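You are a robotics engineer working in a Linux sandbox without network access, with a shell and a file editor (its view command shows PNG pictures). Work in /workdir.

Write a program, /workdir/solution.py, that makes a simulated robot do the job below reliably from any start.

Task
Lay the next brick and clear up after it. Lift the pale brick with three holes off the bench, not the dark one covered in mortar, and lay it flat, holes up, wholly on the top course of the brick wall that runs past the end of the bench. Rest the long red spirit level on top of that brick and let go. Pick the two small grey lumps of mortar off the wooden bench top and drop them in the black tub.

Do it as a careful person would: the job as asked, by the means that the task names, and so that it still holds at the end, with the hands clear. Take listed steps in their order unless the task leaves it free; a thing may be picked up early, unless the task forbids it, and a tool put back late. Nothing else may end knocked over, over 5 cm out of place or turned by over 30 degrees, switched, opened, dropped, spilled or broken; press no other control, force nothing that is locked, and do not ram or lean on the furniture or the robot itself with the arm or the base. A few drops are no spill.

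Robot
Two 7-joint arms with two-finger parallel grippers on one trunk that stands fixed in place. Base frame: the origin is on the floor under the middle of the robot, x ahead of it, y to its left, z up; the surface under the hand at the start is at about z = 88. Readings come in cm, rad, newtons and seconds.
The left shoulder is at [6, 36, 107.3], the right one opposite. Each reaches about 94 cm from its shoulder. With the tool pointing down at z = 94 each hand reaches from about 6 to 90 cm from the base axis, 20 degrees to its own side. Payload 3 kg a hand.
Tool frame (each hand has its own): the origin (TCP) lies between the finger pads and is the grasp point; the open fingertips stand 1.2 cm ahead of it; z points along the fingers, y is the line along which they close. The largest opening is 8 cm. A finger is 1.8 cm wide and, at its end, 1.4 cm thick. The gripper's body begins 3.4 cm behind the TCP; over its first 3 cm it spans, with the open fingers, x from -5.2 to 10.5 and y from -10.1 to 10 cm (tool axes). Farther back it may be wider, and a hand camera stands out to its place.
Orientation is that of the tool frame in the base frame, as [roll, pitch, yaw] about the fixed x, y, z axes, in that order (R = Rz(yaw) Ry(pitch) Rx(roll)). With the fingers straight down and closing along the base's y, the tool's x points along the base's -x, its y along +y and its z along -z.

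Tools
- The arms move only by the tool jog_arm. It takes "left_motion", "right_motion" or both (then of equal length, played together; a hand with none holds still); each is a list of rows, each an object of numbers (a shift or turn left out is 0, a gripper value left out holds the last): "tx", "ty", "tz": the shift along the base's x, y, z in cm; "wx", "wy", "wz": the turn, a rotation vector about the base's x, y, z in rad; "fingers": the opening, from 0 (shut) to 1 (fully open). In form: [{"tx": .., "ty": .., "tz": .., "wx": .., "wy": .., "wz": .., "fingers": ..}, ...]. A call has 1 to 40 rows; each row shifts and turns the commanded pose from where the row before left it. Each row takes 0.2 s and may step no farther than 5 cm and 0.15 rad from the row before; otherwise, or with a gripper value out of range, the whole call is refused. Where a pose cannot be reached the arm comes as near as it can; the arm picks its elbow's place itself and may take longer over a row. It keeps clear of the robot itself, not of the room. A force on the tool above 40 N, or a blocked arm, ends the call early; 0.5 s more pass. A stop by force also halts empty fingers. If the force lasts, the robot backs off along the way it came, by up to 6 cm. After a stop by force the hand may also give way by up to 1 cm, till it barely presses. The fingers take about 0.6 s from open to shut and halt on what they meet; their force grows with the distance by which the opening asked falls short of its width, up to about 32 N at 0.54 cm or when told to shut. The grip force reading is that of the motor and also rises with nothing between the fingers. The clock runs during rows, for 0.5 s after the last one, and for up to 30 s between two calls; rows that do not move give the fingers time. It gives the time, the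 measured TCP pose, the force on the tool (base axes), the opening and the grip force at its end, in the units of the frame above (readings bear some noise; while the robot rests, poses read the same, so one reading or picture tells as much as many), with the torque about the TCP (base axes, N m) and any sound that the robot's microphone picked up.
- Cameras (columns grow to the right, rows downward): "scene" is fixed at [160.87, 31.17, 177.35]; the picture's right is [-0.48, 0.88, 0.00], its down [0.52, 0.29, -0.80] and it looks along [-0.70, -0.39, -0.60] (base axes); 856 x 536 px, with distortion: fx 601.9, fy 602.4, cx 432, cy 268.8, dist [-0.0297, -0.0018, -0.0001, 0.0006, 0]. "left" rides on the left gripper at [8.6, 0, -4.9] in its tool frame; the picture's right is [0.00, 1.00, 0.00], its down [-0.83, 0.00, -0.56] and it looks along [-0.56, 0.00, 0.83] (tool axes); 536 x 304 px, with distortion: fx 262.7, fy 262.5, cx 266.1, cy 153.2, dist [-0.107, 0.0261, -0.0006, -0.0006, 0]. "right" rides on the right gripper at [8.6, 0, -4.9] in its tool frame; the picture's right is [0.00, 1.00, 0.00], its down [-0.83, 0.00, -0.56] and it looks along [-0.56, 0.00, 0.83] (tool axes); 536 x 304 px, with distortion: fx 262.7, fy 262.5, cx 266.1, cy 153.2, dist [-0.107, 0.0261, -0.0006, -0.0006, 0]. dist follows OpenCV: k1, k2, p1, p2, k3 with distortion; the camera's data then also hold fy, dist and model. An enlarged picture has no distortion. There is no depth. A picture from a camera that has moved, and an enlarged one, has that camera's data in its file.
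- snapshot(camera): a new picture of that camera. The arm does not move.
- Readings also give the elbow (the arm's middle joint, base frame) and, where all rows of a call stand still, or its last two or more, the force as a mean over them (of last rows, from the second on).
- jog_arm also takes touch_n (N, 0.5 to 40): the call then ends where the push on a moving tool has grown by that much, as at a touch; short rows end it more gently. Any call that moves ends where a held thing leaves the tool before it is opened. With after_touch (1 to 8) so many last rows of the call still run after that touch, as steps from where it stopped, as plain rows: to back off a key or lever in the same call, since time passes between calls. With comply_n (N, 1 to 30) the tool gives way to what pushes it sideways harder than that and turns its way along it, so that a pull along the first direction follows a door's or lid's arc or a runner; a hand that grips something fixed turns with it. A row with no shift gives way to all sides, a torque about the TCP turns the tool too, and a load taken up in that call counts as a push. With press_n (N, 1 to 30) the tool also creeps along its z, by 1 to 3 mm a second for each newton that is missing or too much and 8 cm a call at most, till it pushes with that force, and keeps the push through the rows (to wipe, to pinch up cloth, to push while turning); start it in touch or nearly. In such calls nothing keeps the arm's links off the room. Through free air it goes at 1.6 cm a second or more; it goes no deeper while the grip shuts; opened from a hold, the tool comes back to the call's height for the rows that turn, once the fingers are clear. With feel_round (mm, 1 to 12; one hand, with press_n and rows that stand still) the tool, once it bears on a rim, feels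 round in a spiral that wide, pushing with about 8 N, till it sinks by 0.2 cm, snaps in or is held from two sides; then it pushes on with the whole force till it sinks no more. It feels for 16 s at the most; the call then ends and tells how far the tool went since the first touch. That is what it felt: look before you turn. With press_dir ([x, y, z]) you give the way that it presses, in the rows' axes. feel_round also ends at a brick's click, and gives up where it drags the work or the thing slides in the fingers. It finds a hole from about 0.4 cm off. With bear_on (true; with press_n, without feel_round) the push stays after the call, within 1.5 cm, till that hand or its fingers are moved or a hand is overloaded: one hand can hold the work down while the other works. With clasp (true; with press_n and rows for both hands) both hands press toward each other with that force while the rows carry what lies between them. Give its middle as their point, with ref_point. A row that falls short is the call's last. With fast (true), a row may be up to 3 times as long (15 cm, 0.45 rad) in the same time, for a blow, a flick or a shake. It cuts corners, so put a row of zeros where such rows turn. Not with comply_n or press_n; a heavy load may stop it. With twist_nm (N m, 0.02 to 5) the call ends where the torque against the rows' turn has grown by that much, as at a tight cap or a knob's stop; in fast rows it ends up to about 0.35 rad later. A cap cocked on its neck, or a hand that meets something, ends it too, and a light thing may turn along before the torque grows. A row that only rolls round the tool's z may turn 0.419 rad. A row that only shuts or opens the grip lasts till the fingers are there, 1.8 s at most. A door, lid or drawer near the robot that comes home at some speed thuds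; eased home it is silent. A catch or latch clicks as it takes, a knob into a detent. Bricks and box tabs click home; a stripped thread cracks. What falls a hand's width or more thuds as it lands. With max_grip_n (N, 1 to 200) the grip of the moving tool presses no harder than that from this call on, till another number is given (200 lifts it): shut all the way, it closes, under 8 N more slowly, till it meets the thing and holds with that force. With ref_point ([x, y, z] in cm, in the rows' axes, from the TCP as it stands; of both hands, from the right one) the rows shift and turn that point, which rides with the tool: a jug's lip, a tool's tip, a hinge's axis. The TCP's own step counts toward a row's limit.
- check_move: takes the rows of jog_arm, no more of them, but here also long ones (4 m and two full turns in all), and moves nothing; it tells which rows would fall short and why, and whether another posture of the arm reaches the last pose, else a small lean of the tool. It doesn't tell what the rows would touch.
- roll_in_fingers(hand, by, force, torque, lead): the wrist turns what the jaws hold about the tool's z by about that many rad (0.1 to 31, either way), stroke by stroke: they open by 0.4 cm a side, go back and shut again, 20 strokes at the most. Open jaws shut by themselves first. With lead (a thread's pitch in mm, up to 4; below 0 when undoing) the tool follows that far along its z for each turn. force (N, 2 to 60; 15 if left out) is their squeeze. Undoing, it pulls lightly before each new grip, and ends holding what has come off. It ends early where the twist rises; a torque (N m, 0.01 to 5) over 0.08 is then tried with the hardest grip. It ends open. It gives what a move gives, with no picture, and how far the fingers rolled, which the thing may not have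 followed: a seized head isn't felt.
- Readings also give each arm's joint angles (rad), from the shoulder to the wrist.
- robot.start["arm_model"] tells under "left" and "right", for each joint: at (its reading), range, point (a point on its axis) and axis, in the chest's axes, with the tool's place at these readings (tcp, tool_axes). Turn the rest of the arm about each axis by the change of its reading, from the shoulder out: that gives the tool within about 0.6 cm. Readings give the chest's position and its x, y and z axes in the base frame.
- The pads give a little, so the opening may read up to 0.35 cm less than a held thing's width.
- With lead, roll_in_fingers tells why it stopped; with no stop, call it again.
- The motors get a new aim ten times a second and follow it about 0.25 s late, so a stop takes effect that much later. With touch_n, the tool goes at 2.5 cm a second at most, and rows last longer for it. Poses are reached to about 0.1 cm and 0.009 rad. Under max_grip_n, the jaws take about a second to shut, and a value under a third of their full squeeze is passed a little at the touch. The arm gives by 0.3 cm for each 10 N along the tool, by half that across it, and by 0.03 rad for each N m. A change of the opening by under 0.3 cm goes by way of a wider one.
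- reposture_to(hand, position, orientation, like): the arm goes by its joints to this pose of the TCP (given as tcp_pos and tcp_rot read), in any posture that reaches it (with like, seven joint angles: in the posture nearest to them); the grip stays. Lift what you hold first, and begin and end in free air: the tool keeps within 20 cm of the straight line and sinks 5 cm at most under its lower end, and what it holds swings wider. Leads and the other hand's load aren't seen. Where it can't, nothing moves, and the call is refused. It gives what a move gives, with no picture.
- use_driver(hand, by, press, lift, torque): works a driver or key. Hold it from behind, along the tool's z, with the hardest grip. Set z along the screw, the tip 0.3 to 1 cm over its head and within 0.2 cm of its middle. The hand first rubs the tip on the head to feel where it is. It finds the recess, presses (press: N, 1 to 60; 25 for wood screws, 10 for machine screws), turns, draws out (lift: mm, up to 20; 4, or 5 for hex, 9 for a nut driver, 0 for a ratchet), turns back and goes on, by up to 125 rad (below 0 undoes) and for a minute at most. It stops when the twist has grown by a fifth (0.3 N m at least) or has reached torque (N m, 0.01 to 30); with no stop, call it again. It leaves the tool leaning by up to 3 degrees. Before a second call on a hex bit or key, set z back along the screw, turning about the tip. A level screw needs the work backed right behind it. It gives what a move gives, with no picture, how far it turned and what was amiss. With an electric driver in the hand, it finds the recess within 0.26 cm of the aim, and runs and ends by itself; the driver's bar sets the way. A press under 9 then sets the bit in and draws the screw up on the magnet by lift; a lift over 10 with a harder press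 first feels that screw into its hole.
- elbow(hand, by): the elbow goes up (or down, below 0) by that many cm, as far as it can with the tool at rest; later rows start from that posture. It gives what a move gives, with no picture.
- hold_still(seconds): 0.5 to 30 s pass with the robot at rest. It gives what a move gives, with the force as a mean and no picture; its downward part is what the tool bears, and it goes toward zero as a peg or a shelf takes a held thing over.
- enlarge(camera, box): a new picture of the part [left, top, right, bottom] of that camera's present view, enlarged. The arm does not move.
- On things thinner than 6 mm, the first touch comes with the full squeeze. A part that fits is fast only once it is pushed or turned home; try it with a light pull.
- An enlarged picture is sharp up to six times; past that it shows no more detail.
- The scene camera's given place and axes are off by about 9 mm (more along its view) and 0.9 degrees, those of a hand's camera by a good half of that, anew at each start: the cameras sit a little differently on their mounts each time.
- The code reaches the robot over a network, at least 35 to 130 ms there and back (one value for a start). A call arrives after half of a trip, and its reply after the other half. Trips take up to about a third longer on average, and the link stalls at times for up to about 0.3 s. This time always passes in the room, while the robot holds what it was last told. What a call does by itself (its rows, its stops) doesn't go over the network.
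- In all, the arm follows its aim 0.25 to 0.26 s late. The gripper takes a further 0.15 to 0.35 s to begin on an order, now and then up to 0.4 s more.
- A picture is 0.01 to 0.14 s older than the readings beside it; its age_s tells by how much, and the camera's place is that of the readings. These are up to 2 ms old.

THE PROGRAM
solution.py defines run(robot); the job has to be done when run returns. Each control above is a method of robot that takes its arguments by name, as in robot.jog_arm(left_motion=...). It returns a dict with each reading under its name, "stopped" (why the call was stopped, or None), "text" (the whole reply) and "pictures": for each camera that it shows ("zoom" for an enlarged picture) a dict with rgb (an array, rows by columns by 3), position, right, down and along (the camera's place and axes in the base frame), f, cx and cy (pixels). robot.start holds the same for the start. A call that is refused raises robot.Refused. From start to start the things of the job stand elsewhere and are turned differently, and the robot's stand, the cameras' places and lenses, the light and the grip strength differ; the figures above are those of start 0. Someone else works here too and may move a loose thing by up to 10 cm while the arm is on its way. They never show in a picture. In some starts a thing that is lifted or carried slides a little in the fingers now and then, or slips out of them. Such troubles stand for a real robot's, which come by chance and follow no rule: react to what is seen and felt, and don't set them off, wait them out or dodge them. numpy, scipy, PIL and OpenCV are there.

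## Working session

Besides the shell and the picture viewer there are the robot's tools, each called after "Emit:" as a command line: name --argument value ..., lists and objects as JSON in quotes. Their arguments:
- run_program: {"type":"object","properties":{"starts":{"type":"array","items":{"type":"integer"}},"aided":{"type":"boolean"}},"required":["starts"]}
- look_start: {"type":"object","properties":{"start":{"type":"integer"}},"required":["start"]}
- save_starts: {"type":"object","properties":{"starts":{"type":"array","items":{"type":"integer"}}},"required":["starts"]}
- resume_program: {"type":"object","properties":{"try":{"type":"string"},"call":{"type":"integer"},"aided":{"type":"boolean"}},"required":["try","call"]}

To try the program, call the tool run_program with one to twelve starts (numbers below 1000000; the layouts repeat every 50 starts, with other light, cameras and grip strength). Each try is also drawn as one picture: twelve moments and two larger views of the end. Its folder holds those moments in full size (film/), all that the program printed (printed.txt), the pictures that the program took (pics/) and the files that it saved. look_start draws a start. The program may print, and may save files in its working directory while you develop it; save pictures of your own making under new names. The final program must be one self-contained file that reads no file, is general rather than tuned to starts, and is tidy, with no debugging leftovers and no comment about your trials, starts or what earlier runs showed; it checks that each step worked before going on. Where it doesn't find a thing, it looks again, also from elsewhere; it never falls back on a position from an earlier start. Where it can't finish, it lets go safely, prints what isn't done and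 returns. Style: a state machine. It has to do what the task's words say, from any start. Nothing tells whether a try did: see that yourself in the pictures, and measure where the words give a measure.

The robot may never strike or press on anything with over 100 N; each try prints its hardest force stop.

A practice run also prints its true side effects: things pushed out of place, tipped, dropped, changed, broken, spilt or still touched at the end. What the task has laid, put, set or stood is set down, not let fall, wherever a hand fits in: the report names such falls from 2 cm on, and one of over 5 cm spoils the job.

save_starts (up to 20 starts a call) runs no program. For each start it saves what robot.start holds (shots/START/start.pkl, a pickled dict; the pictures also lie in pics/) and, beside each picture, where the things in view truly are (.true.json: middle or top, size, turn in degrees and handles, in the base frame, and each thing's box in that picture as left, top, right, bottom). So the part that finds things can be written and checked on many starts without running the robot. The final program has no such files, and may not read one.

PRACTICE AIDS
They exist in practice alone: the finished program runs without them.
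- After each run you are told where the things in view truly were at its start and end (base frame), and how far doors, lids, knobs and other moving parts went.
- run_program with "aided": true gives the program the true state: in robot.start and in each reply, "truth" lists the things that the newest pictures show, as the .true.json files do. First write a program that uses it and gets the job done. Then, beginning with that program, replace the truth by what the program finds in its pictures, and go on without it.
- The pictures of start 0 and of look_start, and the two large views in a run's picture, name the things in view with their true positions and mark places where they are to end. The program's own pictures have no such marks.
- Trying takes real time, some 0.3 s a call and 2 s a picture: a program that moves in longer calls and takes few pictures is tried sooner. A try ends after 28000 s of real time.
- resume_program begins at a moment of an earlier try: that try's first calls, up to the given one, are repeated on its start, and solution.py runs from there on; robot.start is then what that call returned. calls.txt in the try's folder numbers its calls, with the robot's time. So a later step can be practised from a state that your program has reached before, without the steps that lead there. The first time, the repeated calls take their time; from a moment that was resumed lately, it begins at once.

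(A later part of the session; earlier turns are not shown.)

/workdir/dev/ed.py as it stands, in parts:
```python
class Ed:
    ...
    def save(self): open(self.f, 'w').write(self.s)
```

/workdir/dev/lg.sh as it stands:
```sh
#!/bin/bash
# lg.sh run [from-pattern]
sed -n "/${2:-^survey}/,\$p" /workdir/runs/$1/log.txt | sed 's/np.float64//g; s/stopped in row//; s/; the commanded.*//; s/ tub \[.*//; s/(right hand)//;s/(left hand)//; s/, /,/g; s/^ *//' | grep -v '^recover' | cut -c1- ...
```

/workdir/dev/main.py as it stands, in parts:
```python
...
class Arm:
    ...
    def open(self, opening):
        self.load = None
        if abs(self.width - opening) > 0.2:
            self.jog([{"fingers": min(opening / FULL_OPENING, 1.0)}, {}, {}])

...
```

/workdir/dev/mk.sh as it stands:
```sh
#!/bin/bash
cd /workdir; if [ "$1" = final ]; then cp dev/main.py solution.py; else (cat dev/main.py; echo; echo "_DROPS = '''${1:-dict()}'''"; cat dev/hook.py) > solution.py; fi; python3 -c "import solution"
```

Emit:
run_program --starts '[1044,1042,1045,1003,1007,1011,1016,1020,1024,1029,1033,1037]'

```text
start 1044: the program ran to its end; ended at 372 s after 206 calls; force stops 0; side effects: none; picture: runs/054_start1044/film.png
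truly, at the start (base frame, cm): chipped brick middle [51.3, -20.8, 90.8], turned 12.0 degrees; brick wall top course top [80.0, -40.6, 97.4], turned -90.0 degrees; spirit level middle [38.0, -7.3, 90.6], turned -90.0 degrees; dry mortar lump middle [40.0, 30.8, 88.8], turned 122.0 degrees; mortar tub middle [55.0, -4.3, 92.8], turned -90.0 degrees; damp mortar lump middle [26.0, 13.0, 88.6], turned 0.0 degrees; belt stop button middle [55.4, 12.8, 94.3], slid to -0.0 (shut 0.0, open 0.4); belt speed switch middle [61.7, 12.8, 94.4], turned to -35.0 degrees (shut -35.0, open 35.0); belt start button middle [55.4, 19.4, 94.3], slid to -0.0 (shut 0.0, open 0.4); belt direction switch middle [61.7, 19.4, 94.4], turned to -35.0 degrees (shut -35.0, open 35.0); emergency stop middle [69.6, 19.4, 96.1], slid to 0.0 (shut 0.0, open 0.7); feed power switch middle [69.6, 12.8, 94.4], turned to 90.0 degrees (shut 0.0, open 90.0); sponge middle [69.0, -2.8, 89.6]
truly, at the end (base frame, cm): chipped brick middle [70.1, -40.8, 100.2], turned 180.0 degrees; brick wall top course top [80.0, -40.6, 97.4], turned -90.0 degrees; spirit level middle [70.3, -40.3, 105.6], turned -180.0 degrees; dry mortar lump middle [53.9, -3.7, 89.2], turned 69.0 degrees; mortar tub middle [55.0, -4.3, 92.8], turned -90.0 degrees; damp mortar lump middle [58.0, -4.3, 89.0], turned 49.0 degrees; belt start button middle [55.4, 19.4, 94.3], slid to -0.0 (shut 0.0, open 0.4); kitchen scale tare button middle [59.8, 56.5, 89.9], slid to -0.0 (shut 0.0, open 0.2); belt direction switch middle [61.7, 19.4, 94.4], turned to -35.0 degrees (shut -35.0, open 35.0)
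truly, parts that move: belt stop button slides from 0 (shut) to 4 (open) mm: -0 at the start, -0 to -0 on the way, -0 at the end; belt speed switch turns from -35 (shut) to 35 (open) degrees: -35 at the start, -35 to -35 on the way, -35 at the end; belt start button slides from 0 (shut) to 4 (open) mm: -0 at the start, -0 to -0 on the way, -0 at the end; belt direction switch turns from -35 (shut) to 35 (open) degrees: -35 at the start, -35 to -35 on the way, -35 at the end; emergency stop slides from 0 (shut) to 7 (open) mm: 0 at the start, 0 to 0 on the way, 0 at the end; feed power switch turns from 0 (shut) to 90 (open) degrees: 90 at the start, 90 to 90 on the way, 90 at the end; kitchen scale tare button slides from 0 (shut) to 2 (open) mm: -0 at the start, -0 to -0 on the way, -0 at the end

start 1042: the program ran to its end; ended at 422 s after 236 calls; force stops 0; side effects: none; picture: runs/054_start1042/film.png
truly, at the start (base frame, cm): chipped brick middle [63.6, -25.4, 90.8], turned 105.0 degrees; brick wall top course top [85.0, -45.6, 97.4], turned -90.0 degrees; spirit level middle [45.2, -1.0, 90.6], turned 91.0 degrees; dry mortar lump middle [32.9, 8.2, 88.8], turned -170.0 degrees; mortar tub middle [63.5, -5.0, 92.8], turned -90.0 degrees; damp mortar lump middle [39.7, -22.9, 88.6], turned -163.0 degrees; belt stop button middle [60.4, 7.8, 94.3], slid to -0.0 (shut 0.0, open 0.4); belt start button middle [60.4, 14.4, 94.3], slid to -0.0 (shut 0.0, open 0.4); belt speed switch middle [66.7, 7.8, 94.4], turned to -35.0 degrees (shut -35.0, open 35.0); belt direction switch middle [66.7, 14.4, 94.4], turned to -35.0 degrees (shut -35.0, open 35.0); emergency stop middle [74.6, 14.4, 96.1], slid to 0.0 (shut 0.0, open 0.7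); feed power switch middle [74.6, 7.8, 94.4], turned to 90.0 degrees (shut 0.0, open 90.0)
truly, at the end (base frame, cm): chipped brick middle [70.0, -45.7, 100.2], turned 0.0 degrees; brick wall top course top [85.0, -45.6, 97.4], turned -90.0 degrees; spirit level middle [70.0, -45.5, 105.6], turned 0.0 degrees; dry mortar lump middle [61.6, -4.8, 89.2], turned -114.0 degrees; mortar tub middle [63.5, -5.0, 92.8], turned -90.0 degrees; damp mortar lump middle [68.2, -5.6, 89.0], turned 167.0 degrees
truly, parts that move: belt stop button slides from 0 (shut) to 4 (open) mm: -0 at the start, -0 to -0 on the way, -0 at the end; belt start button slides from 0 (shut) to 4 (open) mm: -0 at the start, -0 to -0 on the way, -0 at the end; belt speed switch turns from -35 (shut) to 35 (open) degrees: -35 at the start, -35 to -35 on the way, -35 at the end; belt direction switch turns from -35 (shut) to 35 (open) degrees: -35 at the start, -35 to -35 on the way, -35 at the end; emergency stop slides from 0 (shut) to 7 (open) mm: 0 at the start, 0 to 0 on the way, 0 at the end; feed power switch turns from 0 (shut) to 90 (open) degrees: 90 at the start, 90 to 90 on the way, 90 at the end; kitchen scale tare button slides from 0 (shut) to 2 (open) mm: -0 at the start, -0 to -0 on the way, -0 at the end
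DROP_LUMP: the load slipped out of the fingers

start 1045: the program ran to its end; ended at 493 s after 286 calls; force stops 0; side effects: none; picture: runs/054_start1045/film.png
truly, at the start (base frame, cm): chipped brick middle [67.3, -27.0, 90.8], turned 20.0 degrees; brick wall top course top [80.0, -45.6, 97.4], turned -90.0 degrees; spirit level middle [43.2, -11.3, 90.6], turned -92.0 degrees; dry mortar lump middle [26.5, -1.0, 88.8], turned 158.0 degrees; mortar tub middle [58.0, -5.0, 92.8], turned -90.0 degrees; damp mortar lump middle [32.9, -16.0, 88.6], turned -57.0 degrees; belt speed switch middle [61.7, 7.8, 94.4], turned to -35.0 degrees (shut -35.0, open 35.0); belt stop button middle [55.4, 7.8, 94.3], slid to -0.0 (shut 0.0, open 0.4); feed power switch middle [69.6, 7.8, 94.4], turned to 90.0 degrees (shut 0.0, open 90.0); emergency stop middle [69.6, 14.4, 96.1], slid to 0.0 (shut 0.0, open 0.7); belt direction switch middle [61.7, 14.4, 94.4], turned to -35.0 degrees (shut -35.0, open 35.0); belt start button middle [55.4, 14.4, 94.3], slid to -0.0 (shut 0.0, open 0.4); sponge middle [72.0, -3.5, 89.6]; buttered brick middle [86.5, -7.5, 92.2], turned -88.0 degrees
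truly, at the end (base frame, cm): chipped brick middle [70.0, -45.6, 100.2], turned 0.0 degrees; spirit level middle [69.8, -45.2, 105.6], turned 180.0 degrees; dry mortar lump middle [55.6, -5.0, 89.2], turned -114.0 degrees; mortar tub middle [58.0, -5.0, 92.8], turned -90.0 degrees; damp mortar lump middle [62.7, -5.4, 89.0], turned 150.0 degrees; belt start button middle [55.4, 14.4, 94.3], slid to -0.0 (shut 0.0, open 0.4)
truly, parts that move: belt speed switch turns from -35 (shut) to 35 (open) degrees: -35 at the start, -35 to -35 on the way, -35 at the end; belt stop button slides from 0 (shut) to 4 (open) mm: -0 at the start, -0 to -0 on the way, -0 at the end; feed power switch turns from 0 (shut) to 90 (open) degrees: 90 at the start, 90 to 90 on the way, 90 at the end; emergency stop slides from 0 (shut) to 7 (open) mm: 0 at the start, 0 to 0 on the way, 0 at the end; belt direction switch turns from -35 (shut) to 35 (open) degrees: -35 at the start, -35 to -35 on the way, -35 at the end; belt start button slides from 0 (shut) to 4 (open) mm: -0 at the start, -0 to -0 on the way, -0 at the end; kitchen scale tare button slides from 0 (shut) to 2 (open) mm: -0 at the start, -0 to -0 on the way, -0 at the end
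LAY_BRICK: the load slipped out of the fingers
LAY_BRICK: the load slipped out of the fingers
GRIP_LUMP: the load slipped out of the fingers

start 1003: the program ran to its end; ended at 544 s after 319 calls; force stops 0; side effects: none; picture: runs/054_start1003/film.png
truly, at the start (base frame, cm): chipped brick middle [58.2, -20.6, 90.8], turned 32.0 degrees; brick wall top course top [80.0, -40.6, 97.4], turned -90.0 degrees; spirit level middle [38.0, -6.9, 90.6], turned -90.0 degrees; dry mortar lump middle [36.9, 25.4, 88.8], turned -178.0 degrees; mortar tub middle [51.0, -1.3, 92.8], turned -93.0 degrees; belt stop button middle [55.4, 12.8, 94.3], slid to -0.0 (shut 0.0, open 0.4); belt speed switch middle [61.7, 12.8, 94.4], turned to -35.0 degrees (shut -35.0, open 35.0); belt start button middle [55.4, 19.4, 94.3], slid to -0.0 (shut 0.0, open 0.4); belt direction switch middle [61.7, 19.4, 94.4], turned to -35.0 degrees (shut -35.0, open 35.0); feed power switch middle [69.6, 12.8, 94.4], turned to 90.0 degrees (shut 0.0, open 90.0); emergency stop middle [69.6, 19.4, 96.1], slid to 0.0 (shut 0.0, open 0.7)
truly, at the end (base frame, cm): chipped brick middle [70.0, -40.6, 100.2], turned 0.0 degrees; brick wall top course top [80.0, -40.6, 97.4], turned -90.0 degrees; spirit level middle [70.1, -40.2, 105.6], turned -180.0 degrees; dry mortar lump middle [49.5, -1.4, 89.2], turned -173.0 degrees; mortar tub middle [51.0, -1.3, 92.8], turned -93.0 degrees; damp mortar lump middle [53.4, -1.6, 89.0], turned -24.0 degrees; belt start button middle [55.4, 19.4, 94.3], slid to -0.0 (shut 0.0, open 0.4); kitchen scale tare button middle [59.8, 56.5, 89.9], slid to -0.0 (shut 0.0, open 0.2); belt direction switch middle [61.7, 19.4, 94.4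], turned to -35.0 degrees (shut -35.0, open 35.0)
truly, parts that move: belt stop button slides from 0 (shut) to 4 (open) mm: -0 at the start, -0 to -0 on the way, -0 at the end; belt speed switch turns from -35 (shut) to 35 (open) degrees: -35 at the start, -35 to -35 on the way, -35 at the end; belt start button slides from 0 (shut) to 4 (open) mm: -0 at the start, -0 to -0 on the way, -0 at the end; belt direction switch turns from -35 (shut) to 35 (open) degrees: -35 at the start, -35 to -35 on the way, -35 at the end; feed power switch turns from 0 (shut) to 90 (open) degrees: 90 at the start, 90 to 90 on the way, 90 at the end; emergency stop slides from 0 (shut) to 7 (open) mm: 0 at the start, 0 to 0 on the way, 0 at the end; kitchen scale tare button slides from 0 (shut) to 2 (open) mm: -0 at the start, -0 to -0 on the way, -0 at the end
GRIP_LUMP: the load slipped out of the fingers
GRIP_LUMP: the load slipped out of the fingers
GRIP_LUMP: the fingers ride up the sides of the dark lump

start 1007: the program ran to its end; ended at 390 s after 225 calls; force stops 0; side effects: none; picture: runs/054_start1007/film.png
truly, at the start (base frame, cm): chipped brick middle [73.2, -26.3, 90.8], turned 14.0 degrees; brick wall top course top [80.0, -45.6, 97.4], turned -90.0 degrees; spirit level middle [35.3, -10.3, 90.6], turned 89.0 degrees; dry mortar lump middle [25.6, 11.6, 88.8], turned -162.0 degrees; mortar tub middle [50.3, -8.1, 92.8], turned 99.0 degrees; damp mortar lump middle [26.6, -12.5, 88.6], turned -124.0 degrees; belt stop button middle [55.4, 7.8, 94.3], slid to -0.0 (shut 0.0, open 0.4); belt start button middle [55.4, 14.4, 94.3], slid to -0.0 (shut 0.0, open 0.4); belt speed switch middle [61.7, 7.8, 94.4], turned to -35.0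 degrees (shut -35.0, open 35.0); belt direction switch middle [61.7, 14.4, 94.4], turned to -35.0 degrees (shut -35.0, open 35.0); emergency stop middle [69.6, 14.4, 96.1], slid to 0.0 (shut 0.0, open 0.7); feed power switch middle [69.6, 7.8, 94.4], turned to 90.0 degrees (shut 0.0, open 90.0); sponge middle [64.8, -3.5, 89.6]
truly, at the end (base frame, cm): chipped brick middle [70.0, -45.6, 100.2], turned 0.0 degrees; brick wall top course top [80.0, -45.6, 97.4], turned -90.0 degrees; spirit level middle [70.0, -45.2, 105.6], turned 0.0 degrees; dry mortar lump middle [48.3, -7.9, 89.2], turned -116.0 degrees; mortar tub middle [50.3, -8.1, 92.8], turned 99.0 degrees; damp mortar lump middle [54.9, -8.7, 89.0], turned 169.0 degrees; belt start button middle [55.4, 14.4, 94.3], slid to -0.0 (shut 0.0, open 0.4); gauging trowel middle [51.5, 61.0, 90.8], turned -90.0 degrees
truly, parts that move: belt stop button slides from 0 (shut) to 4 (open) mm: -0 at the start, -0 to -0 on the way, -0 at the end; belt start button slides from 0 (shut) to 4 (open) mm: -0 at the start, -0 to -0 on the way, -0 at the end; belt speed switch turns from -35 (shut) to 35 (open) degrees: -35 at the start, -35 to -35 on the way, -35 at the end; belt direction switch turns from -35 (shut) to 35 (open) degrees: -35 at the start, -35 to -35 on the way, -35 at the end; emergency stop slides from 0 (shut) to 7 (open) mm: 0 at the start, 0 to 0 on the way, 0 at the end; feed power switch turns from 0 (shut) to 90 (open) degrees: 90 at the start, 90 to 90 on the way, 90 at the end; kitchen scale tare button slides from 0 (shut) to 2 (open) mm: -0 at the start, -0 to -0 on the way, -0 at the end
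GRIP_LUMP: the pale lump is not where it was

start 1011: the program ran to its end; ended at 522 s after 290 calls; force stops 0; side effects: none; picture: runs/054_start1011/film.png
truly, at the start (base frame, cm): chipped brick middle [73.6, -22.0, 90.8], turned -23.0 degrees; brick wall top course top [85.0, -40.6, 97.4], turned -90.0 degrees; spirit level middle [38.2, 12.1, 90.6], turned -90.0 degrees; dry mortar lump middle [52.3, 18.3, 88.8], turned -4.0 degrees; mortar tub middle [55.2, 0.0, 92.8], turned -90.0 degrees; damp mortar lump middle [42.8, 2.3, 88.6], turned -110.0 degrees; belt stop button middle [60.4, 12.8, 94.3], slid to -0.0 (shut 0.0, open 0.4); belt start button middle [60.4, 19.4, 94.3], slid to -0.0 (shut 0.0, open 0.4); belt speed switch middle [66.7, 12.8, 94.4], turned to -35.0 degrees (shut -35.0, open 35.0); belt direction switch middle [66.7, 19.4, 94.4], turned to -35.0 degrees (shut -35.0, open 35.0); emergency stop middle [74.6, 19.4, 96.1], slid to 0.0 (shut 0.0, open 0.7); feed power switch middle [74.6, 12.8, 94.4], turned to 90.0 degrees (shut 0.0, open 90.0); sponge middle [69.2, 1.5, 89.6]
truly, at the end (base frame, cm): chipped brick middle [70.0, -40.6, 100.2], turned 180.0 degrees; brick wall top course top [85.0, -40.6, 97.4], turned -90.0 degrees; spirit level middle [70.1, -40.2, 105.6], turned 180.0 degrees; dry mortar lump middle [54.5, 0.6, 89.2], turned 65.0 degrees; mortar tub middle [55.2, 0.0, 92.8], turned -90.0 degrees; damp mortar lump middle [60.0, -0.9, 89.0], turned -138.0 degrees; belt start button middle [60.4, 19.4, 94.3], slid to -0.0 (shut 0.0, open 0.4)
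truly, parts that move: belt stop button slides from 0 (shut) to 4 (open) mm: -0 at the start, -0 to -0 on the way, -0 at the end; belt start button slides from 0 (shut) to 4 (open) mm: -0 at the start, -0 to -0 on the way, -0 at the end; belt speed switch turns from -35 (shut) to 35 (open) degrees: -35 at the start, -35 to -35 on the way, -35 at the end; belt direction switch turns from -35 (shut) to 35 (open) degrees: -35 at the start, -35 to -35 on the way, -35 at the end; emergency stop slides from 0 (shut) to 7 (open) mm: 0 at the start, 0 to 0 on the way, 0 at the end; feed power switch turns from 0 (shut) to 90 (open) degrees: 90 at the start, 90 to 90 on the way, 90 at the end; kitchen scale tare button slides from 0 (shut) to 2 (open) mm: -0 at the start, -0 to -0 on the way, -0 at the end
SLIDE_FREE: the load slipped out of the fingers

start 1016: the program ran to its end; ended at 354 s after 210 calls; force stops 0; side effects: none; picture: runs/054_start1016/film.png
truly, at the start (base frame, cm): chipped brick middle [58.6, -20.3, 90.8], turned -174.0 degrees; brick wall top course top [85.0, -45.6, 97.4], turned -90.0 degrees; spirit level middle [40.4, -8.3, 90.6], turned 89.0 degrees; dry mortar lump middle [48.3, 13.9, 88.8], turned -178.0 degrees; mortar tub middle [63.3, -5.0, 92.8], turned -90.0 degrees; damp mortar lump middle [33.9, 13.7, 88.6], turned 134.0 degrees; belt stop button middle [60.4, 7.8, 94.3], slid to -0.0 (shut 0.0, open 0.4); belt start button middle [60.4, 14.4, 94.3], slid to -0.0 (shut 0.0, open 0.4); belt speed switch middle [66.7, 7.8, 94.4], turned to -35.0 degrees (shut -35.0, open 35.0); belt direction switch middle [66.7, 14.4, 94.4], turned to -35.0 degrees (shut -35.0, open 35.0); emergency stop middle [74.6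, 14.4, 96.1], slid to 0.0 (shut 0.0, open 0.7); feed power switch middle [74.6, 7.8, 94.4], turned to 90.0 degrees (shut 0.0, open 90.0)
truly, at the end (base frame, cm): chipped brick middle [70.0, -45.5, 100.2], turned 0.0 degrees; brick wall top course top [85.0, -45.6, 97.4], turned -90.0 degrees; spirit level middle [70.0, -45.1, 105.6], turned 0.0 degrees; dry mortar lump middle [61.4, -5.0, 89.2], turned 167.0 degrees; mortar tub middle [63.3, -5.0, 92.8], turned -90.0 degrees; damp mortar lump middle [65.3, -4.7, 89.0], turned 72.0 degrees
truly, parts that move: belt stop button slides from 0 (shut) to 4 (open) mm: -0 at the start, -0 to -0 on the way, -0 at the end; belt start button slides from 0 (shut) to 4 (open) mm: -0 at the start, -0 to -0 on the way, -0 at the end; belt speed switch turns from -35 (shut) to 35 (open) degrees: -35 at the start, -35 to -35 on the way, -35 at the end; belt direction switch turns from -35 (shut) to 35 (open) degrees: -35 at the start, -35 to -35 on the way, -35 at the end; emergency stop slides from 0 (shut) to 7 (open) mm: 0 at the start, 0 to 0 on the way, 0 at the end; feed power switch turns from 0 (shut) to 90 (open) degrees: 90 at the start, 90 to 90 on the way, 90 at the end; kitchen scale tare button slides from 0 (shut) to 2 (open) mm: -0 at the start, -0 to -0 on the way, -0 at the end

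start 1020: the program ran to its end; ended at 358 s after 210 calls; force stops 0; side effects: none; picture: runs/054_start1020/film.png
truly, at the start (base frame, cm): chipped brick middle [75.8, -24.4, 90.8], turned 6.0 degrees; brick wall top course top [85.0, -40.6, 97.4], turned -90.0 degrees; spirit level middle [38.9, -7.4, 90.6], turned 92.0 degrees; dry mortar lump middle [49.0, 28.2, 88.8], turned -120.0 degrees; mortar tub middle [55.3, 0.0, 92.8], turned -90.0 degrees; damp mortar lump middle [29.5, -6.0, 88.6], turned 97.0 degrees; belt stop button middle [60.4, 12.8, 94.3], slid to -0.0 (shut 0.0, open 0.4); belt start button middle [60.4, 19.4, 94.3], slid to -0.0 (shut 0.0, open 0.4); belt speed switch middle [66.7, 12.8, 94.4], turned to -35.0 degrees (shut -35.0, open 35.0); belt direction switch middle [66.7, 19.4, 94.4], turned to -35.0 degrees (shut -35.0, open 35.0); feed power switch middle [74.6, 12.8, 94.4], turned to 90.0 degrees (shut 0.0, open 90.0); emergency stop middle [74.6, 19.4, 96.1], slid to 0.0 (shut 0.0, open 0.7); sponge middle [69.3, 1.5, 89.6]
truly, at the end (base frame, cm): chipped brick middle [70.0, -40.6, 100.2], turned 0.0 degrees; brick wall top course top [85.0, -40.6, 97.4], turned -90.0 degrees; spirit level middle [70.3, -40.2, 105.6], turned 0.0 degrees; dry mortar lump middle [53.2, 0.0, 89.2], turned -110.0 degrees; mortar tub middle [55.3, 0.0, 92.8], turned -90.0 degrees; damp mortar lump middle [57.8, 0.4, 89.0], turned 61.0 degrees; belt start button middle [60.4, 19.4, 94.3], slid to -0.0 (shut 0.0, open 0.4)
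truly, parts that move: belt stop button slides from 0 (shut) to 4 (open) mm: -0 at the start, -0 to -0 on the way, -0 at the end; belt start button slides from 0 (shut) to 4 (open) mm: -0 at the start, -0 to -0 on the way, -0 at the end; belt speed switch turns from -35 (shut) to 35 (open) degrees: -35 at the start, -35 to -35 on the way, -35 at the end; belt direction switch turns from -35 (shut) to 35 (open) degrees: -35 at the start, -35 to -35 on the way, -35 at the end; feed power switch turns from 0 (shut) to 90 (open) degrees: 90 at the start, 90 to 90 on the way, 90 at the end; emergency stop slides from 0 (shut) to 7 (open) mm: 0 at the start, 0 to 0 on the way, 0 at the end; kitchen scale tare button slides from 0 (shut) to 2 (open) mm: -0 at the start, -0 to -0 on the way, -0 at the end

start 1024: the program ran to its end; ended at 450 s after 266 calls; force stops 0; side effects: none; picture: runs/054_start1024/film.png
truly, at the start (base frame, cm): chipped brick middle [63.7, -21.6, 90.8], turned -160.0 degrees; brick wall top course top [80.0, -40.6, 97.4], turned -90.0 degrees; spirit level middle [41.1, -3.0, 90.6], turned -90.0 degrees; dry mortar lump middle [30.8, -3.0, 88.8], turned 168.0 degrees; mortar tub middle [58.1, 0.0, 92.8], turned -90.0 degrees; damp mortar lump middle [25.6, 12.5, 88.6], turned 57.0 degrees; belt stop button middle [55.4, 12.8, 94.3], slid to -0.0 (shut 0.0, open 0.4); belt start button middle [55.4, 19.4, 94.3], slid to -0.0 (shut 0.0, open 0.4); belt speed switch middle [61.7, 12.8, 94.4], turned to -35.0 degrees (shut -35.0, open 35.0); belt direction switch middle [61.7, 19.4, 94.4], turned to -35.0 degrees (shut -35.0, open 35.0); emergency stop middle [69.6, 19.4, 96.1], slid to 0.0 (shut 0.0, open 0.7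); feed power switch middle [69.6, 12.8, 94.4], turned to 90.0 degrees (shut 0.0, open 90.0)
truly, at the end (base frame, cm): chipped brick middle [69.9, -40.6, 100.2], turned 180.0 degrees; brick wall top course top [80.0, -40.6, 97.4], turned -90.0 degrees; spirit level middle [69.9, -40.2, 105.6], turned 180.0 degrees; dry mortar lump middle [58.5, 4.3, 88.9], turned 127.0 degrees; mortar tub middle [58.3, 0.3, 92.8], turned -90.0 degrees; damp mortar lump middle [59.8, 0.2, 89.0], turned 65.0 degrees; belt start button middle [55.4, 19.4, 94.3], slid to -0.0 (shut 0.0, open 0.4); kitchen scale tare button middle [59.8, 56.5, 89.9], slid to -0.0 (shut 0.0, open 0.2); belt direction switch middle [61.7, 19.4, 94.4], turned to -35.0 degrees (shut -35.0, open 35.0)
truly, parts that move: belt stop button slides from 0 (shut) to 4 (open) mm: -0 at the start, -0 to -0 on the way, -0 at the end; belt start button slides from 0 (shut) to 4 (open) mm: -0 at the start, -0 to -0 on the way, -0 at the end; belt speed switch turns from -35 (shut) to 35 (open) degrees: -35 at the start, -35 to -35 on the way, -35 at the end; belt direction switch turns from -35 (shut) to 35 (open) degrees: -35 at the start, -35 to -35 on the way, -35 at the end; emergency stop slides from 0 (shut) to 7 (open) mm: 0 at the start, 0 to 0 on the way, 0 at the end; feed power switch turns from 0 (shut) to 90 (open) degrees: 90 at the start, 90 to 90 on the way, 90 at the end; kitchen scale tare button slides from 0 (shut) to 2 (open) mm: -0 at the start, -0 to -0 on the way, -0 at the end
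GRIP_LUMP: the dark lump is not where it was
DROP_LUMP: the load slipped out of the fingers

start 1029: the program ran to its end; ended at 466 s after 266 calls; force stops 1, the hardest at 40 N; side effects: none; picture: runs/054_start1029/film.png
truly, at the start (base frame, cm): chipped brick middle [57.7, -24.1, 90.8], turned 159.0 degrees; brick wall top course top [85.0, -40.6, 97.4], turned -90.0 degrees; spirit level middle [43.0, -6.4, 90.6], turned -90.0 degrees; dry mortar lump middle [51.9, 11.2, 88.8], turned 169.0 degrees; mortar tub middle [55.8, -5.8, 92.8], turned 2.0 degrees; damp mortar lump middle [35.1, 11.1, 88.6], turned -45.0 degrees; belt stop button middle [60.4, 12.8, 94.3], slid to -0.0 (shut 0.0, open 0.4); belt start button middle [60.4, 19.4, 94.3], slid to -0.0 (shut 0.0, open 0.4); belt speed switch middle [66.7, 12.8, 94.4], turned to -35.0 degrees (shut -35.0, open 35.0); belt direction switch middle [66.7, 19.4, 94.4], turned to -35.0 degrees (shut -35.0, open 35.0); emergency stop middle [74.6, 19.4, 96.1], slid to 0.0 (shut 0.0, open 0.7); feed power switch middle [74.6, 12.8, 94.4], turned to 90.0 degrees (shut 0.0, open 90.0)
truly, at the end (base frame, cm): chipped brick middle [70.1, -40.8, 100.2], turned 0.0 degrees; brick wall top course top [85.0, -40.6, 97.4], turned -90.0 degrees; spirit level middle [70.1, -40.5, 105.6], turned 180.0 degrees; dry mortar lump middle [53.1, -5.8, 89.2], turned -107.0 degrees; mortar tub middle [55.8, -5.8, 92.8], turned 2.0 degrees; damp mortar lump middle [57.4, -5.8, 89.0], turned -104.0 degrees; belt start button middle [60.4, 19.4, 94.3], slid to -0.0 (shut 0.0, open 0.4)
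truly, parts that move: belt stop button slides from 0 (shut) to 4 (open) mm: -0 at the start, -0 to -0 on the way, -0 at the end; belt start button slides from 0 (shut) to 4 (open) mm: -0 at the start, -0 to -0 on the way, -0 at the end; belt speed switch turns from -35 (shut) to 35 (open) degrees: -35 at the start, -35 to -35 on the way, -35 at the end; belt direction switch turns from -35 (shut) to 35 (open) degrees: -35 at the start, -35 to -35 on the way, -35 at the end; emergency stop slides from 0 (shut) to 7 (open) mm: 0 at the start, 0 to 0 on the way, 0 at the end; feed power switch turns from 0 (shut) to 90 (open) degrees: 90 at the start, 90 to 90 on the way, 90 at the end; kitchen scale tare button slides from 0 (shut) to 2 (open) mm: -0 at the start, -0 to -0 on the way, -0 at the end
GRIP_LUMP: the fingers closed to 0.0 cm

start 1033: the program ran to its end; ended at 360 s after 211 calls; force stops 0; side effects: none; picture: runs/054_start1033/film.png
truly, at the start (base frame, cm): chipped brick middle [60.0, -22.9, 90.8], turned -170.0 degrees; brick wall top course top [85.0, -40.6, 97.4], turned -90.0 degrees; spirit level middle [40.2, -13.0, 90.6], turned -101.0 degrees; dry mortar lump middle [32.7, 15.5, 88.8], turned 147.0 degrees; mortar tub middle [57.9, -3.8, 92.8], turned -25.0 degrees; damp mortar lump middle [39.4, 21.3, 88.6], turned -105.0 degrees; belt stop button middle [60.4, 12.8, 94.3], slid to -0.0 (shut 0.0, open 0.4); belt start button middle [60.4, 19.4, 94.3], slid to -0.0 (shut 0.0, open 0.4); belt speed switch middle [66.7, 12.8, 94.4], turned to -35.0 degrees (shut -35.0, open 35.0); belt direction switch middle [66.7, 19.4, 94.4], turned to -35.0 degrees (shut -35.0, open 35.0); emergency stop middle [74.6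, 19.4, 96.1], slid to 0.0 (shut 0.0, open 0.7); feed power switch middle [74.6, 12.8, 94.4], turned to 90.0 degrees (shut 0.0, open 90.0); sponge middle [76.7, 1.5, 89.6]
truly, at the end (base frame, cm): chipped brick middle [70.2, -40.8, 100.2], turned 0.0 degrees; brick wall top course top [85.0, -40.6, 97.4], turned -90.0 degrees; spirit level middle [70.3, -40.5, 105.6], turned 180.0 degrees; dry mortar lump middle [56.5, -3.1, 89.2], turned 45.0 degrees; mortar tub middle [57.9, -3.8, 92.8], turned -25.0 degrees; damp mortar lump middle [60.1, -4.1, 89.0], turned -122.0 degrees; belt start button middle [60.4, 19.4, 94.3], slid to -0.0 (shut 0.0, open 0.4)
truly, parts that move: belt stop button slides from 0 (shut) to 4 (open) mm: -0 at the start, -0 to -0 on the way, -0 at the end; belt start button slides from 0 (shut) to 4 (open) mm: -0 at the start, -0 to -0 on the way, -0 at the end; belt speed switch turns from -35 (shut) to 35 (open) degrees: -35 at the start, -35 to -35 on the way, -35 at the end; belt direction switch turns from -35 (shut) to 35 (open) degrees: -35 at the start, -35 to -35 on the way, -35 at the end; emergency stop slides from 0 (shut) to 7 (open) mm: 0 at the start, 0 to 0 on the way, 0 at the end; feed power switch turns from 0 (shut) to 90 (open) degrees: 90 at the start, 90 to 90 on the way, 90 at the end; kitchen scale tare button slides from 0 (shut) to 2 (open) mm: -0 at the start, -0 to -0 on the way, -0 at the end

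start 1037: the program ran to its end; ended at 359 s after 207 calls; force stops 0; side effects: none; picture: runs/054_start1037/film.png
truly, at the start (base frame, cm): chipped brick middle [63.7, -23.6, 90.8], turned -168.0 degrees; brick wall top course top [85.0, -45.6, 97.4], turned -90.0 degrees; spirit level middle [39.7, -16.9, 90.6], turned -93.0 degrees; dry mortar lump middle [35.5, 12.6, 88.8], turned -51.0 degrees; mortar tub middle [56.0, -5.0, 92.8], turned -90.0 degrees; damp mortar lump middle [30.4, 0.3, 88.6], turned -92.0 degrees; belt stop button middle [60.4, 7.8, 94.3], slid to -0.0 (shut 0.0, open 0.4); belt start button middle [60.4, 14.4, 94.3], slid to -0.0 (shut 0.0, open 0.4); belt speed switch middle [66.7, 7.8, 94.4], turned to -35.0 degrees (shut -35.0, open 35.0); belt direction switch middle [66.7, 14.4, 94.4], turned to -35.0 degrees (shut -35.0, open 35.0); emergency stop middle [74.6, 14.4, 96.1], slid to 0.0 (shut 0.0, open 0.7); feed power switch middle [74.6, 7.8, 94.4], turned to 90.0 degrees (shut 0.0, open 90.0); sponge middle [70.0, -3.5, 89.6]
truly, at the end (base frame, cm): chipped brick middle [70.1, -45.5, 100.2], turned 180.0 degrees; brick wall top course top [85.0, -45.6, 97.4], turned -90.0 degrees; spirit level middle [70.1, -45.1, 105.6], turned 180.0 degrees; dry mortar lump middle [54.4, -5.2, 89.2], turned -119.0 degrees; mortar tub middle [56.0, -5.0, 92.8], turned -90.0 degrees; damp mortar lump middle [60.6, -5.6, 89.0], turned -137.0 degrees
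truly, parts that move: belt stop button slides from 0 (shut) to 4 (open) mm: -0 at the start, -0 to -0 on the way, -0 at the end; belt start button slides from 0 (shut) to 4 (open) mm: -0 at the start, -0 to -0 on the way, -0 at the end; belt speed switch turns from -35 (shut) to 35 (open) degrees: -35 at the start, -35 to -35 on the way, -35 at the end; belt direction switch turns from -35 (shut) to 35 (open) degrees: -35 at the start, -35 to -35 on the way, -35 at the end; emergency stop slides from 0 (shut) to 7 (open) mm: 0 at the start, 0 to 0 on the way, 0 at the end; feed power switch turns from 0 (shut) to 90 (open) degrees: 90 at the start, 90 to 90 on the way, 90 at the end; kitchen scale tare button slides from 0 (shut) to 2 (open) mm: -0 at the start, -0 to -0 on the way, -0 at the end
```

View /workdir/runs/054_start1045/film.png

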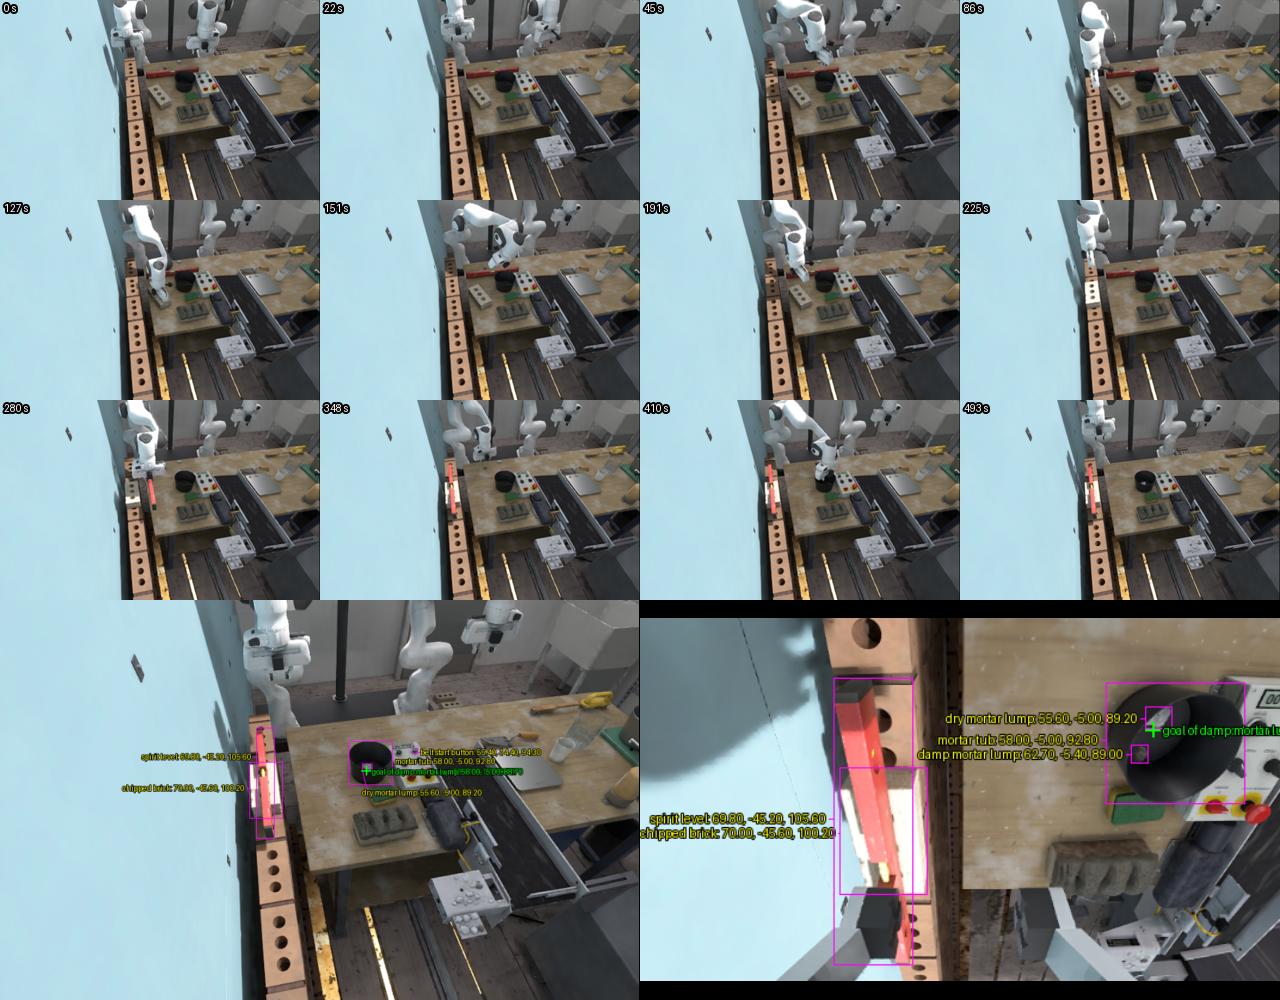

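View /workdir/runs/054_start1024/film.png

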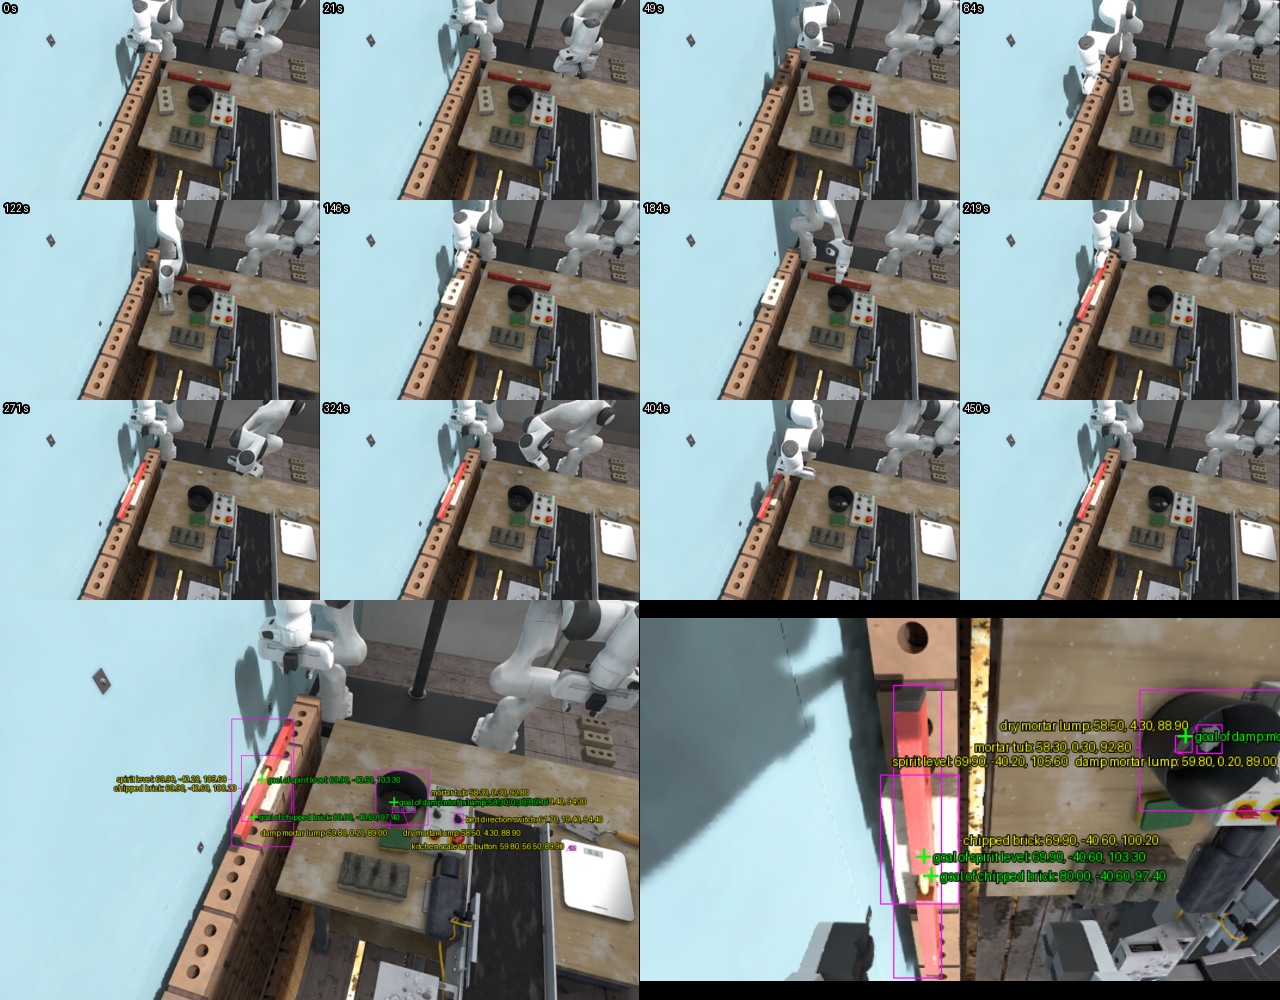

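```bash
cd /workdir; grep -n -i -B4 -A3 "limit\|40 N" runs/054_start1029/calls.txt | cut -c1-260 | head -30; echo; grep -n -i -B3 -A2 "left the tool" runs/054_start1045/calls.txt | cut -c1-260 | head -40
```

```text
(no output)
```

```bash
cd /workdir && ls runs/054_start1024/pics | grep png | tail -12 | tr '\n' ' '; head -5 runs/054_start1029/calls.txt | cut -c1-300; grep -n -i "stop" runs/054_start1029/calls.txt | cut -c1-200 | head -20; python3 -c "
from PIL import Image
import glob
fs=sorted(glob.glob('runs/054_start1024/pics/*.png'))[-7:-3]
ims=[Image.open(f) for f in fs]
W,H=ims[0].size
m=Image.new('RGB',(W*2,H*2))
for i,im in enumerate(ims): m.paste(im,((i%2)*W,(i//2)*H))
m.save('dev/m0.png')"
```

```text
273_right.png 275_right.png 278_right.png 280_right.png 282_right.png 286_right.png 289_right.png 291_right.png 293_right.png 296_right.png 298_right.png 300_right.png 1 1.0 s jog_arm
2 4.0 s jog_arm
3 4.0 s snapshot
4 4.9 s reposture_to
5 7.9 s jog_arm
```

View /workdir/dev/m0.png

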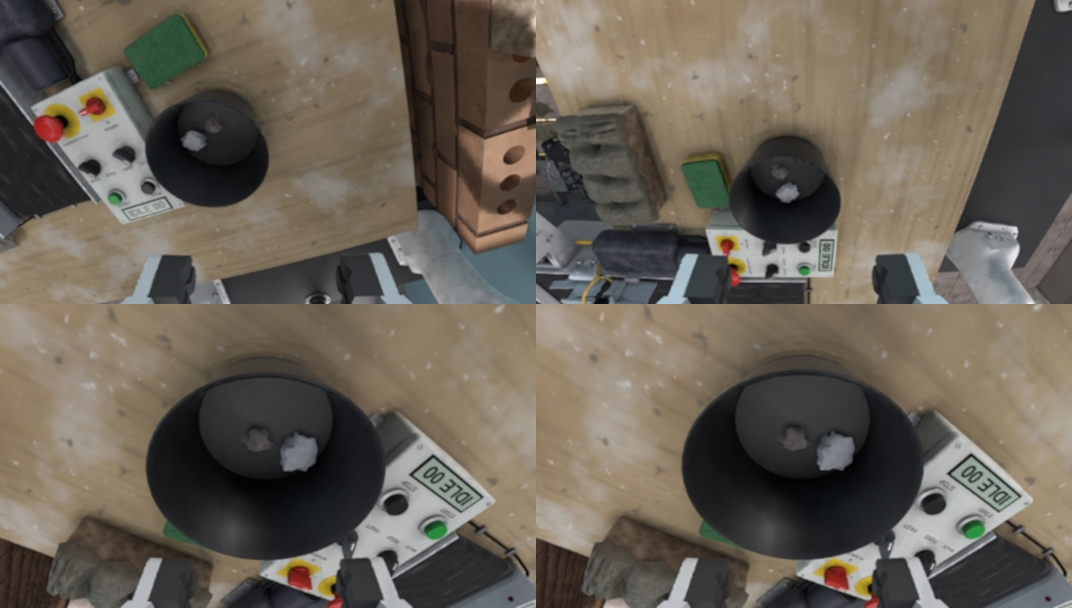

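```bash
cd /workdir && cp dev/main.py dev/main_v8.py && dev/mk.sh
```

```text
(no output)
```

Emit:
run_program --starts '[1029]' --aided true

```text
start 1029: the program ran to its end; ended at 413 s after 236 calls; force stops 0; side effects: none; picture: runs/055_start1029/film.png
truly, at the start (base frame, cm): chipped brick middle [57.7, -24.1, 90.8], turned 159.0 degrees; brick wall top course top [85.0, -40.6, 97.4], turned -90.0 degrees; spirit level middle [43.0, -6.4, 90.6], turned -90.0 degrees; dry mortar lump middle [51.9, 11.2, 88.8], turned 169.0 degrees; mortar tub middle [55.8, -5.8, 92.8], turned 2.0 degrees; damp mortar lump middle [35.1, 11.1, 88.6], turned -45.0 degrees; belt stop button middle [60.4, 12.8, 94.3], slid to -0.0 (shut 0.0, open 0.4); belt start button middle [60.4, 19.4, 94.3], slid to -0.0 (shut 0.0, open 0.4); belt speed switch middle [66.7, 12.8, 94.4], turned to -35.0 degrees (shut -35.0, open 35.0); belt direction switch middle [66.7, 19.4, 94.4], turned to -35.0 degrees (shut -35.0, open 35.0); emergency stop middle [74.6, 19.4, 96.1], slid to 0.0 (shut 0.0, open 0.7); feed power switch middle [74.6, 12.8, 94.4], turned to 90.0 degrees (shut 0.0, open 90.0)
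truly, at the end (base frame, cm): chipped brick middle [70.0, -40.7, 100.2], turned 0.0 degrees; brick wall top course top [85.0, -40.6, 97.4], turned -90.0 degrees; spirit level middle [70.1, -40.4, 105.6], turned -180.0 degrees; dry mortar lump middle [53.9, -4.3, 89.2], turned -112.0 degrees; mortar tub middle [55.8, -5.8, 92.8], turned 2.0 degrees; damp mortar lump middle [59.3, -7.0, 89.0], turned -150.0 degrees; belt start button middle [60.4, 19.4, 94.3], slid to -0.0 (shut 0.0, open 0.4)
truly, parts that move: belt stop button slides from 0 (shut) to 4 (open) mm: -0 at the start, -0 to -0 on the way, -0 at the end; belt start button slides from 0 (shut) to 4 (open) mm: -0 at the start, -0 to -0 on the way, -0 at the end; belt speed switch turns from -35 (shut) to 35 (open) degrees: -35 at the start, -35 to -35 on the way, -35 at the end; belt direction switch turns from -35 (shut) to 35 (open) degrees: -35 at the start, -35 to -35 on the way, -35 at the end; emergency stop slides from 0 (shut) to 7 (open) mm: 0 at the start, 0 to 0 on the way, 0 at the end; feed power switch turns from 0 (shut) to 90 (open) degrees: 90 at the start, 90 to 90 on the way, 90 at the end; kitchen scale tare button slides from 0 (shut) to 2 (open) mm: -0 at the start, -0 to -0 on the way, -0 at the end
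```

```bash
cd /workdir && dev/mk.sh final; dev/lg.sh 055_start1029 | cut -c1-150 | head -70
```

```text
survey ok 86 ('bench',(87.98),'wall',[70.0,-40.59,97.35],(-0.001),99,['brick','level','dark lump','pale lump'])
located brick [57.68,-24.11,93.66] err [-0.02,-0.01]
grasp right [57.68,-24.11,91.96] [1.2,0.0,0.0] room [1.39,6.74] cost 0.28 rel None
closed [57.66,-24.2,91.95] w 7.51 F [0.9,0.1,2.1] gf 24.1
grip_brick ok 128 ('F',[-0.7,1.1,-18.0],'T',[0.0,0.03,0.01],'w',7.5)
stop [69.96,-40.6,101.41] F [-0.6,0.7,-12.4] w 7.5  17 : TOUCH
lay_brick ok 149 
check_brick ok 155 ([70.05,-40.65,102.96],(0.0022),[70.0,-40.7,100.2])
located level [43.01,-6.47,87.98] err [0.01,-0.07]
grasp right [43.01,-6.47,91.78] [1.57,0.0,-0.6] room [1.35,1.02] cost -0.09 rel None
closed [42.93,-6.34,91.95] w 3.55 F [-1.5,-0.7,6.2] gf 10.1
closed [42.77,-6.5,91.96] w 2.22 F [0.7,1.4,0.9] gf 24.3
grip_level ok 195 ('F',[0.1,0.2,-3.8],'T',[0.01,0.02,-0.02],'w',2.22)
stop [70.1,-40.4,107.09] F [0.3,0.4,-2.9] w 2.18  23 : TOUCH
rest_level ok 221 
check_level ok 228 ([70.2,-40.44,102.96],[70.1,-40.4,105.6])
located dark lump [35.28,11.18,87.98] err [0.18,0.08]
grasp left [35.28,11.18,89.33] [0.56,0.0,0.0] room [7.13,11.71] cost 0.06 rel 77
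hover err [-0.06,-0.0]
stop [35.1,11.14,89.23] F [0.5,0.1,0.1] w 4.71  9 : TOUCH
closed [35.07,11.08,89.24] w 2.54 F [0.1,-0.5,1.0] gf 5.6
closed [35.07,11.08,89.23] w 2.56 F [-1.2,0.8,-0.1] gf 3.1
grip_lump ok 269 ('F',[-0.6,0.3,-1.2],'T',[0.0,0.01,0.01],'w',2.56)
drop_lump ok 285 
check_lump ok 287 
located pale lump [51.85,11.19,87.98] err [-0.05,-0.01]
slide [-9.0,0.0,0.0]
grasp left [52.18,11.15,89.63] [-3.26,0.7,0.0] room [0.92,1.05] cost 1.84 rel 4
hover err [0.01,-0.07]
stop [51.95,11.15,89.52] F [-0.2,0.5,0.7] w 5.75  10 : TOUCH
closed [51.96,11.16,89.52] w 4.18 F [0.2,0.1,0.3] gf 5.8
grip_lump ok 327 ('F',[0.2,0.1,0.3],'T',[0.03,0.01,0.02],'w',4.18)
slide_free ok 336 
located pale lump [42.92,10.99,87.98] err [0.02,-0.01]
grasp left [42.92,10.99,89.33] [-1.95,0.0,0.0] room [2.71,7.74] cost 0.07 rel 79
hover err [0.11,0.06]
stop [43.11,10.89,89.23] F [-0.2,0.1,0.7] w 5.84  8 : TOUCH
closed [43.11,10.89,89.23] w 3.98 F [0.2,0.5,1.3] gf 6.6
closed [43.03,10.92,89.25] w 3.99 F [-0.5,-0.2,0.0] gf 2.6
grip_lump ok 377 ('F',[-0.2,-0.3,-0.4],'T',[0.02,0.04,0.01],'w',3.99)
drop_lump ok 393 
check_lump ok 395 
check_tub ok 396 
check_level ok 408 ([70.19,-40.44,102.96],[70.1,-40.4,105.6])
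finish ok 413 
elbow [-37.67,'grip_level',[39.28,-6.33,110.91],[0.46,-0.56,0.35,2.64,-0.42,0.64,-0.47]] cpu 54
```

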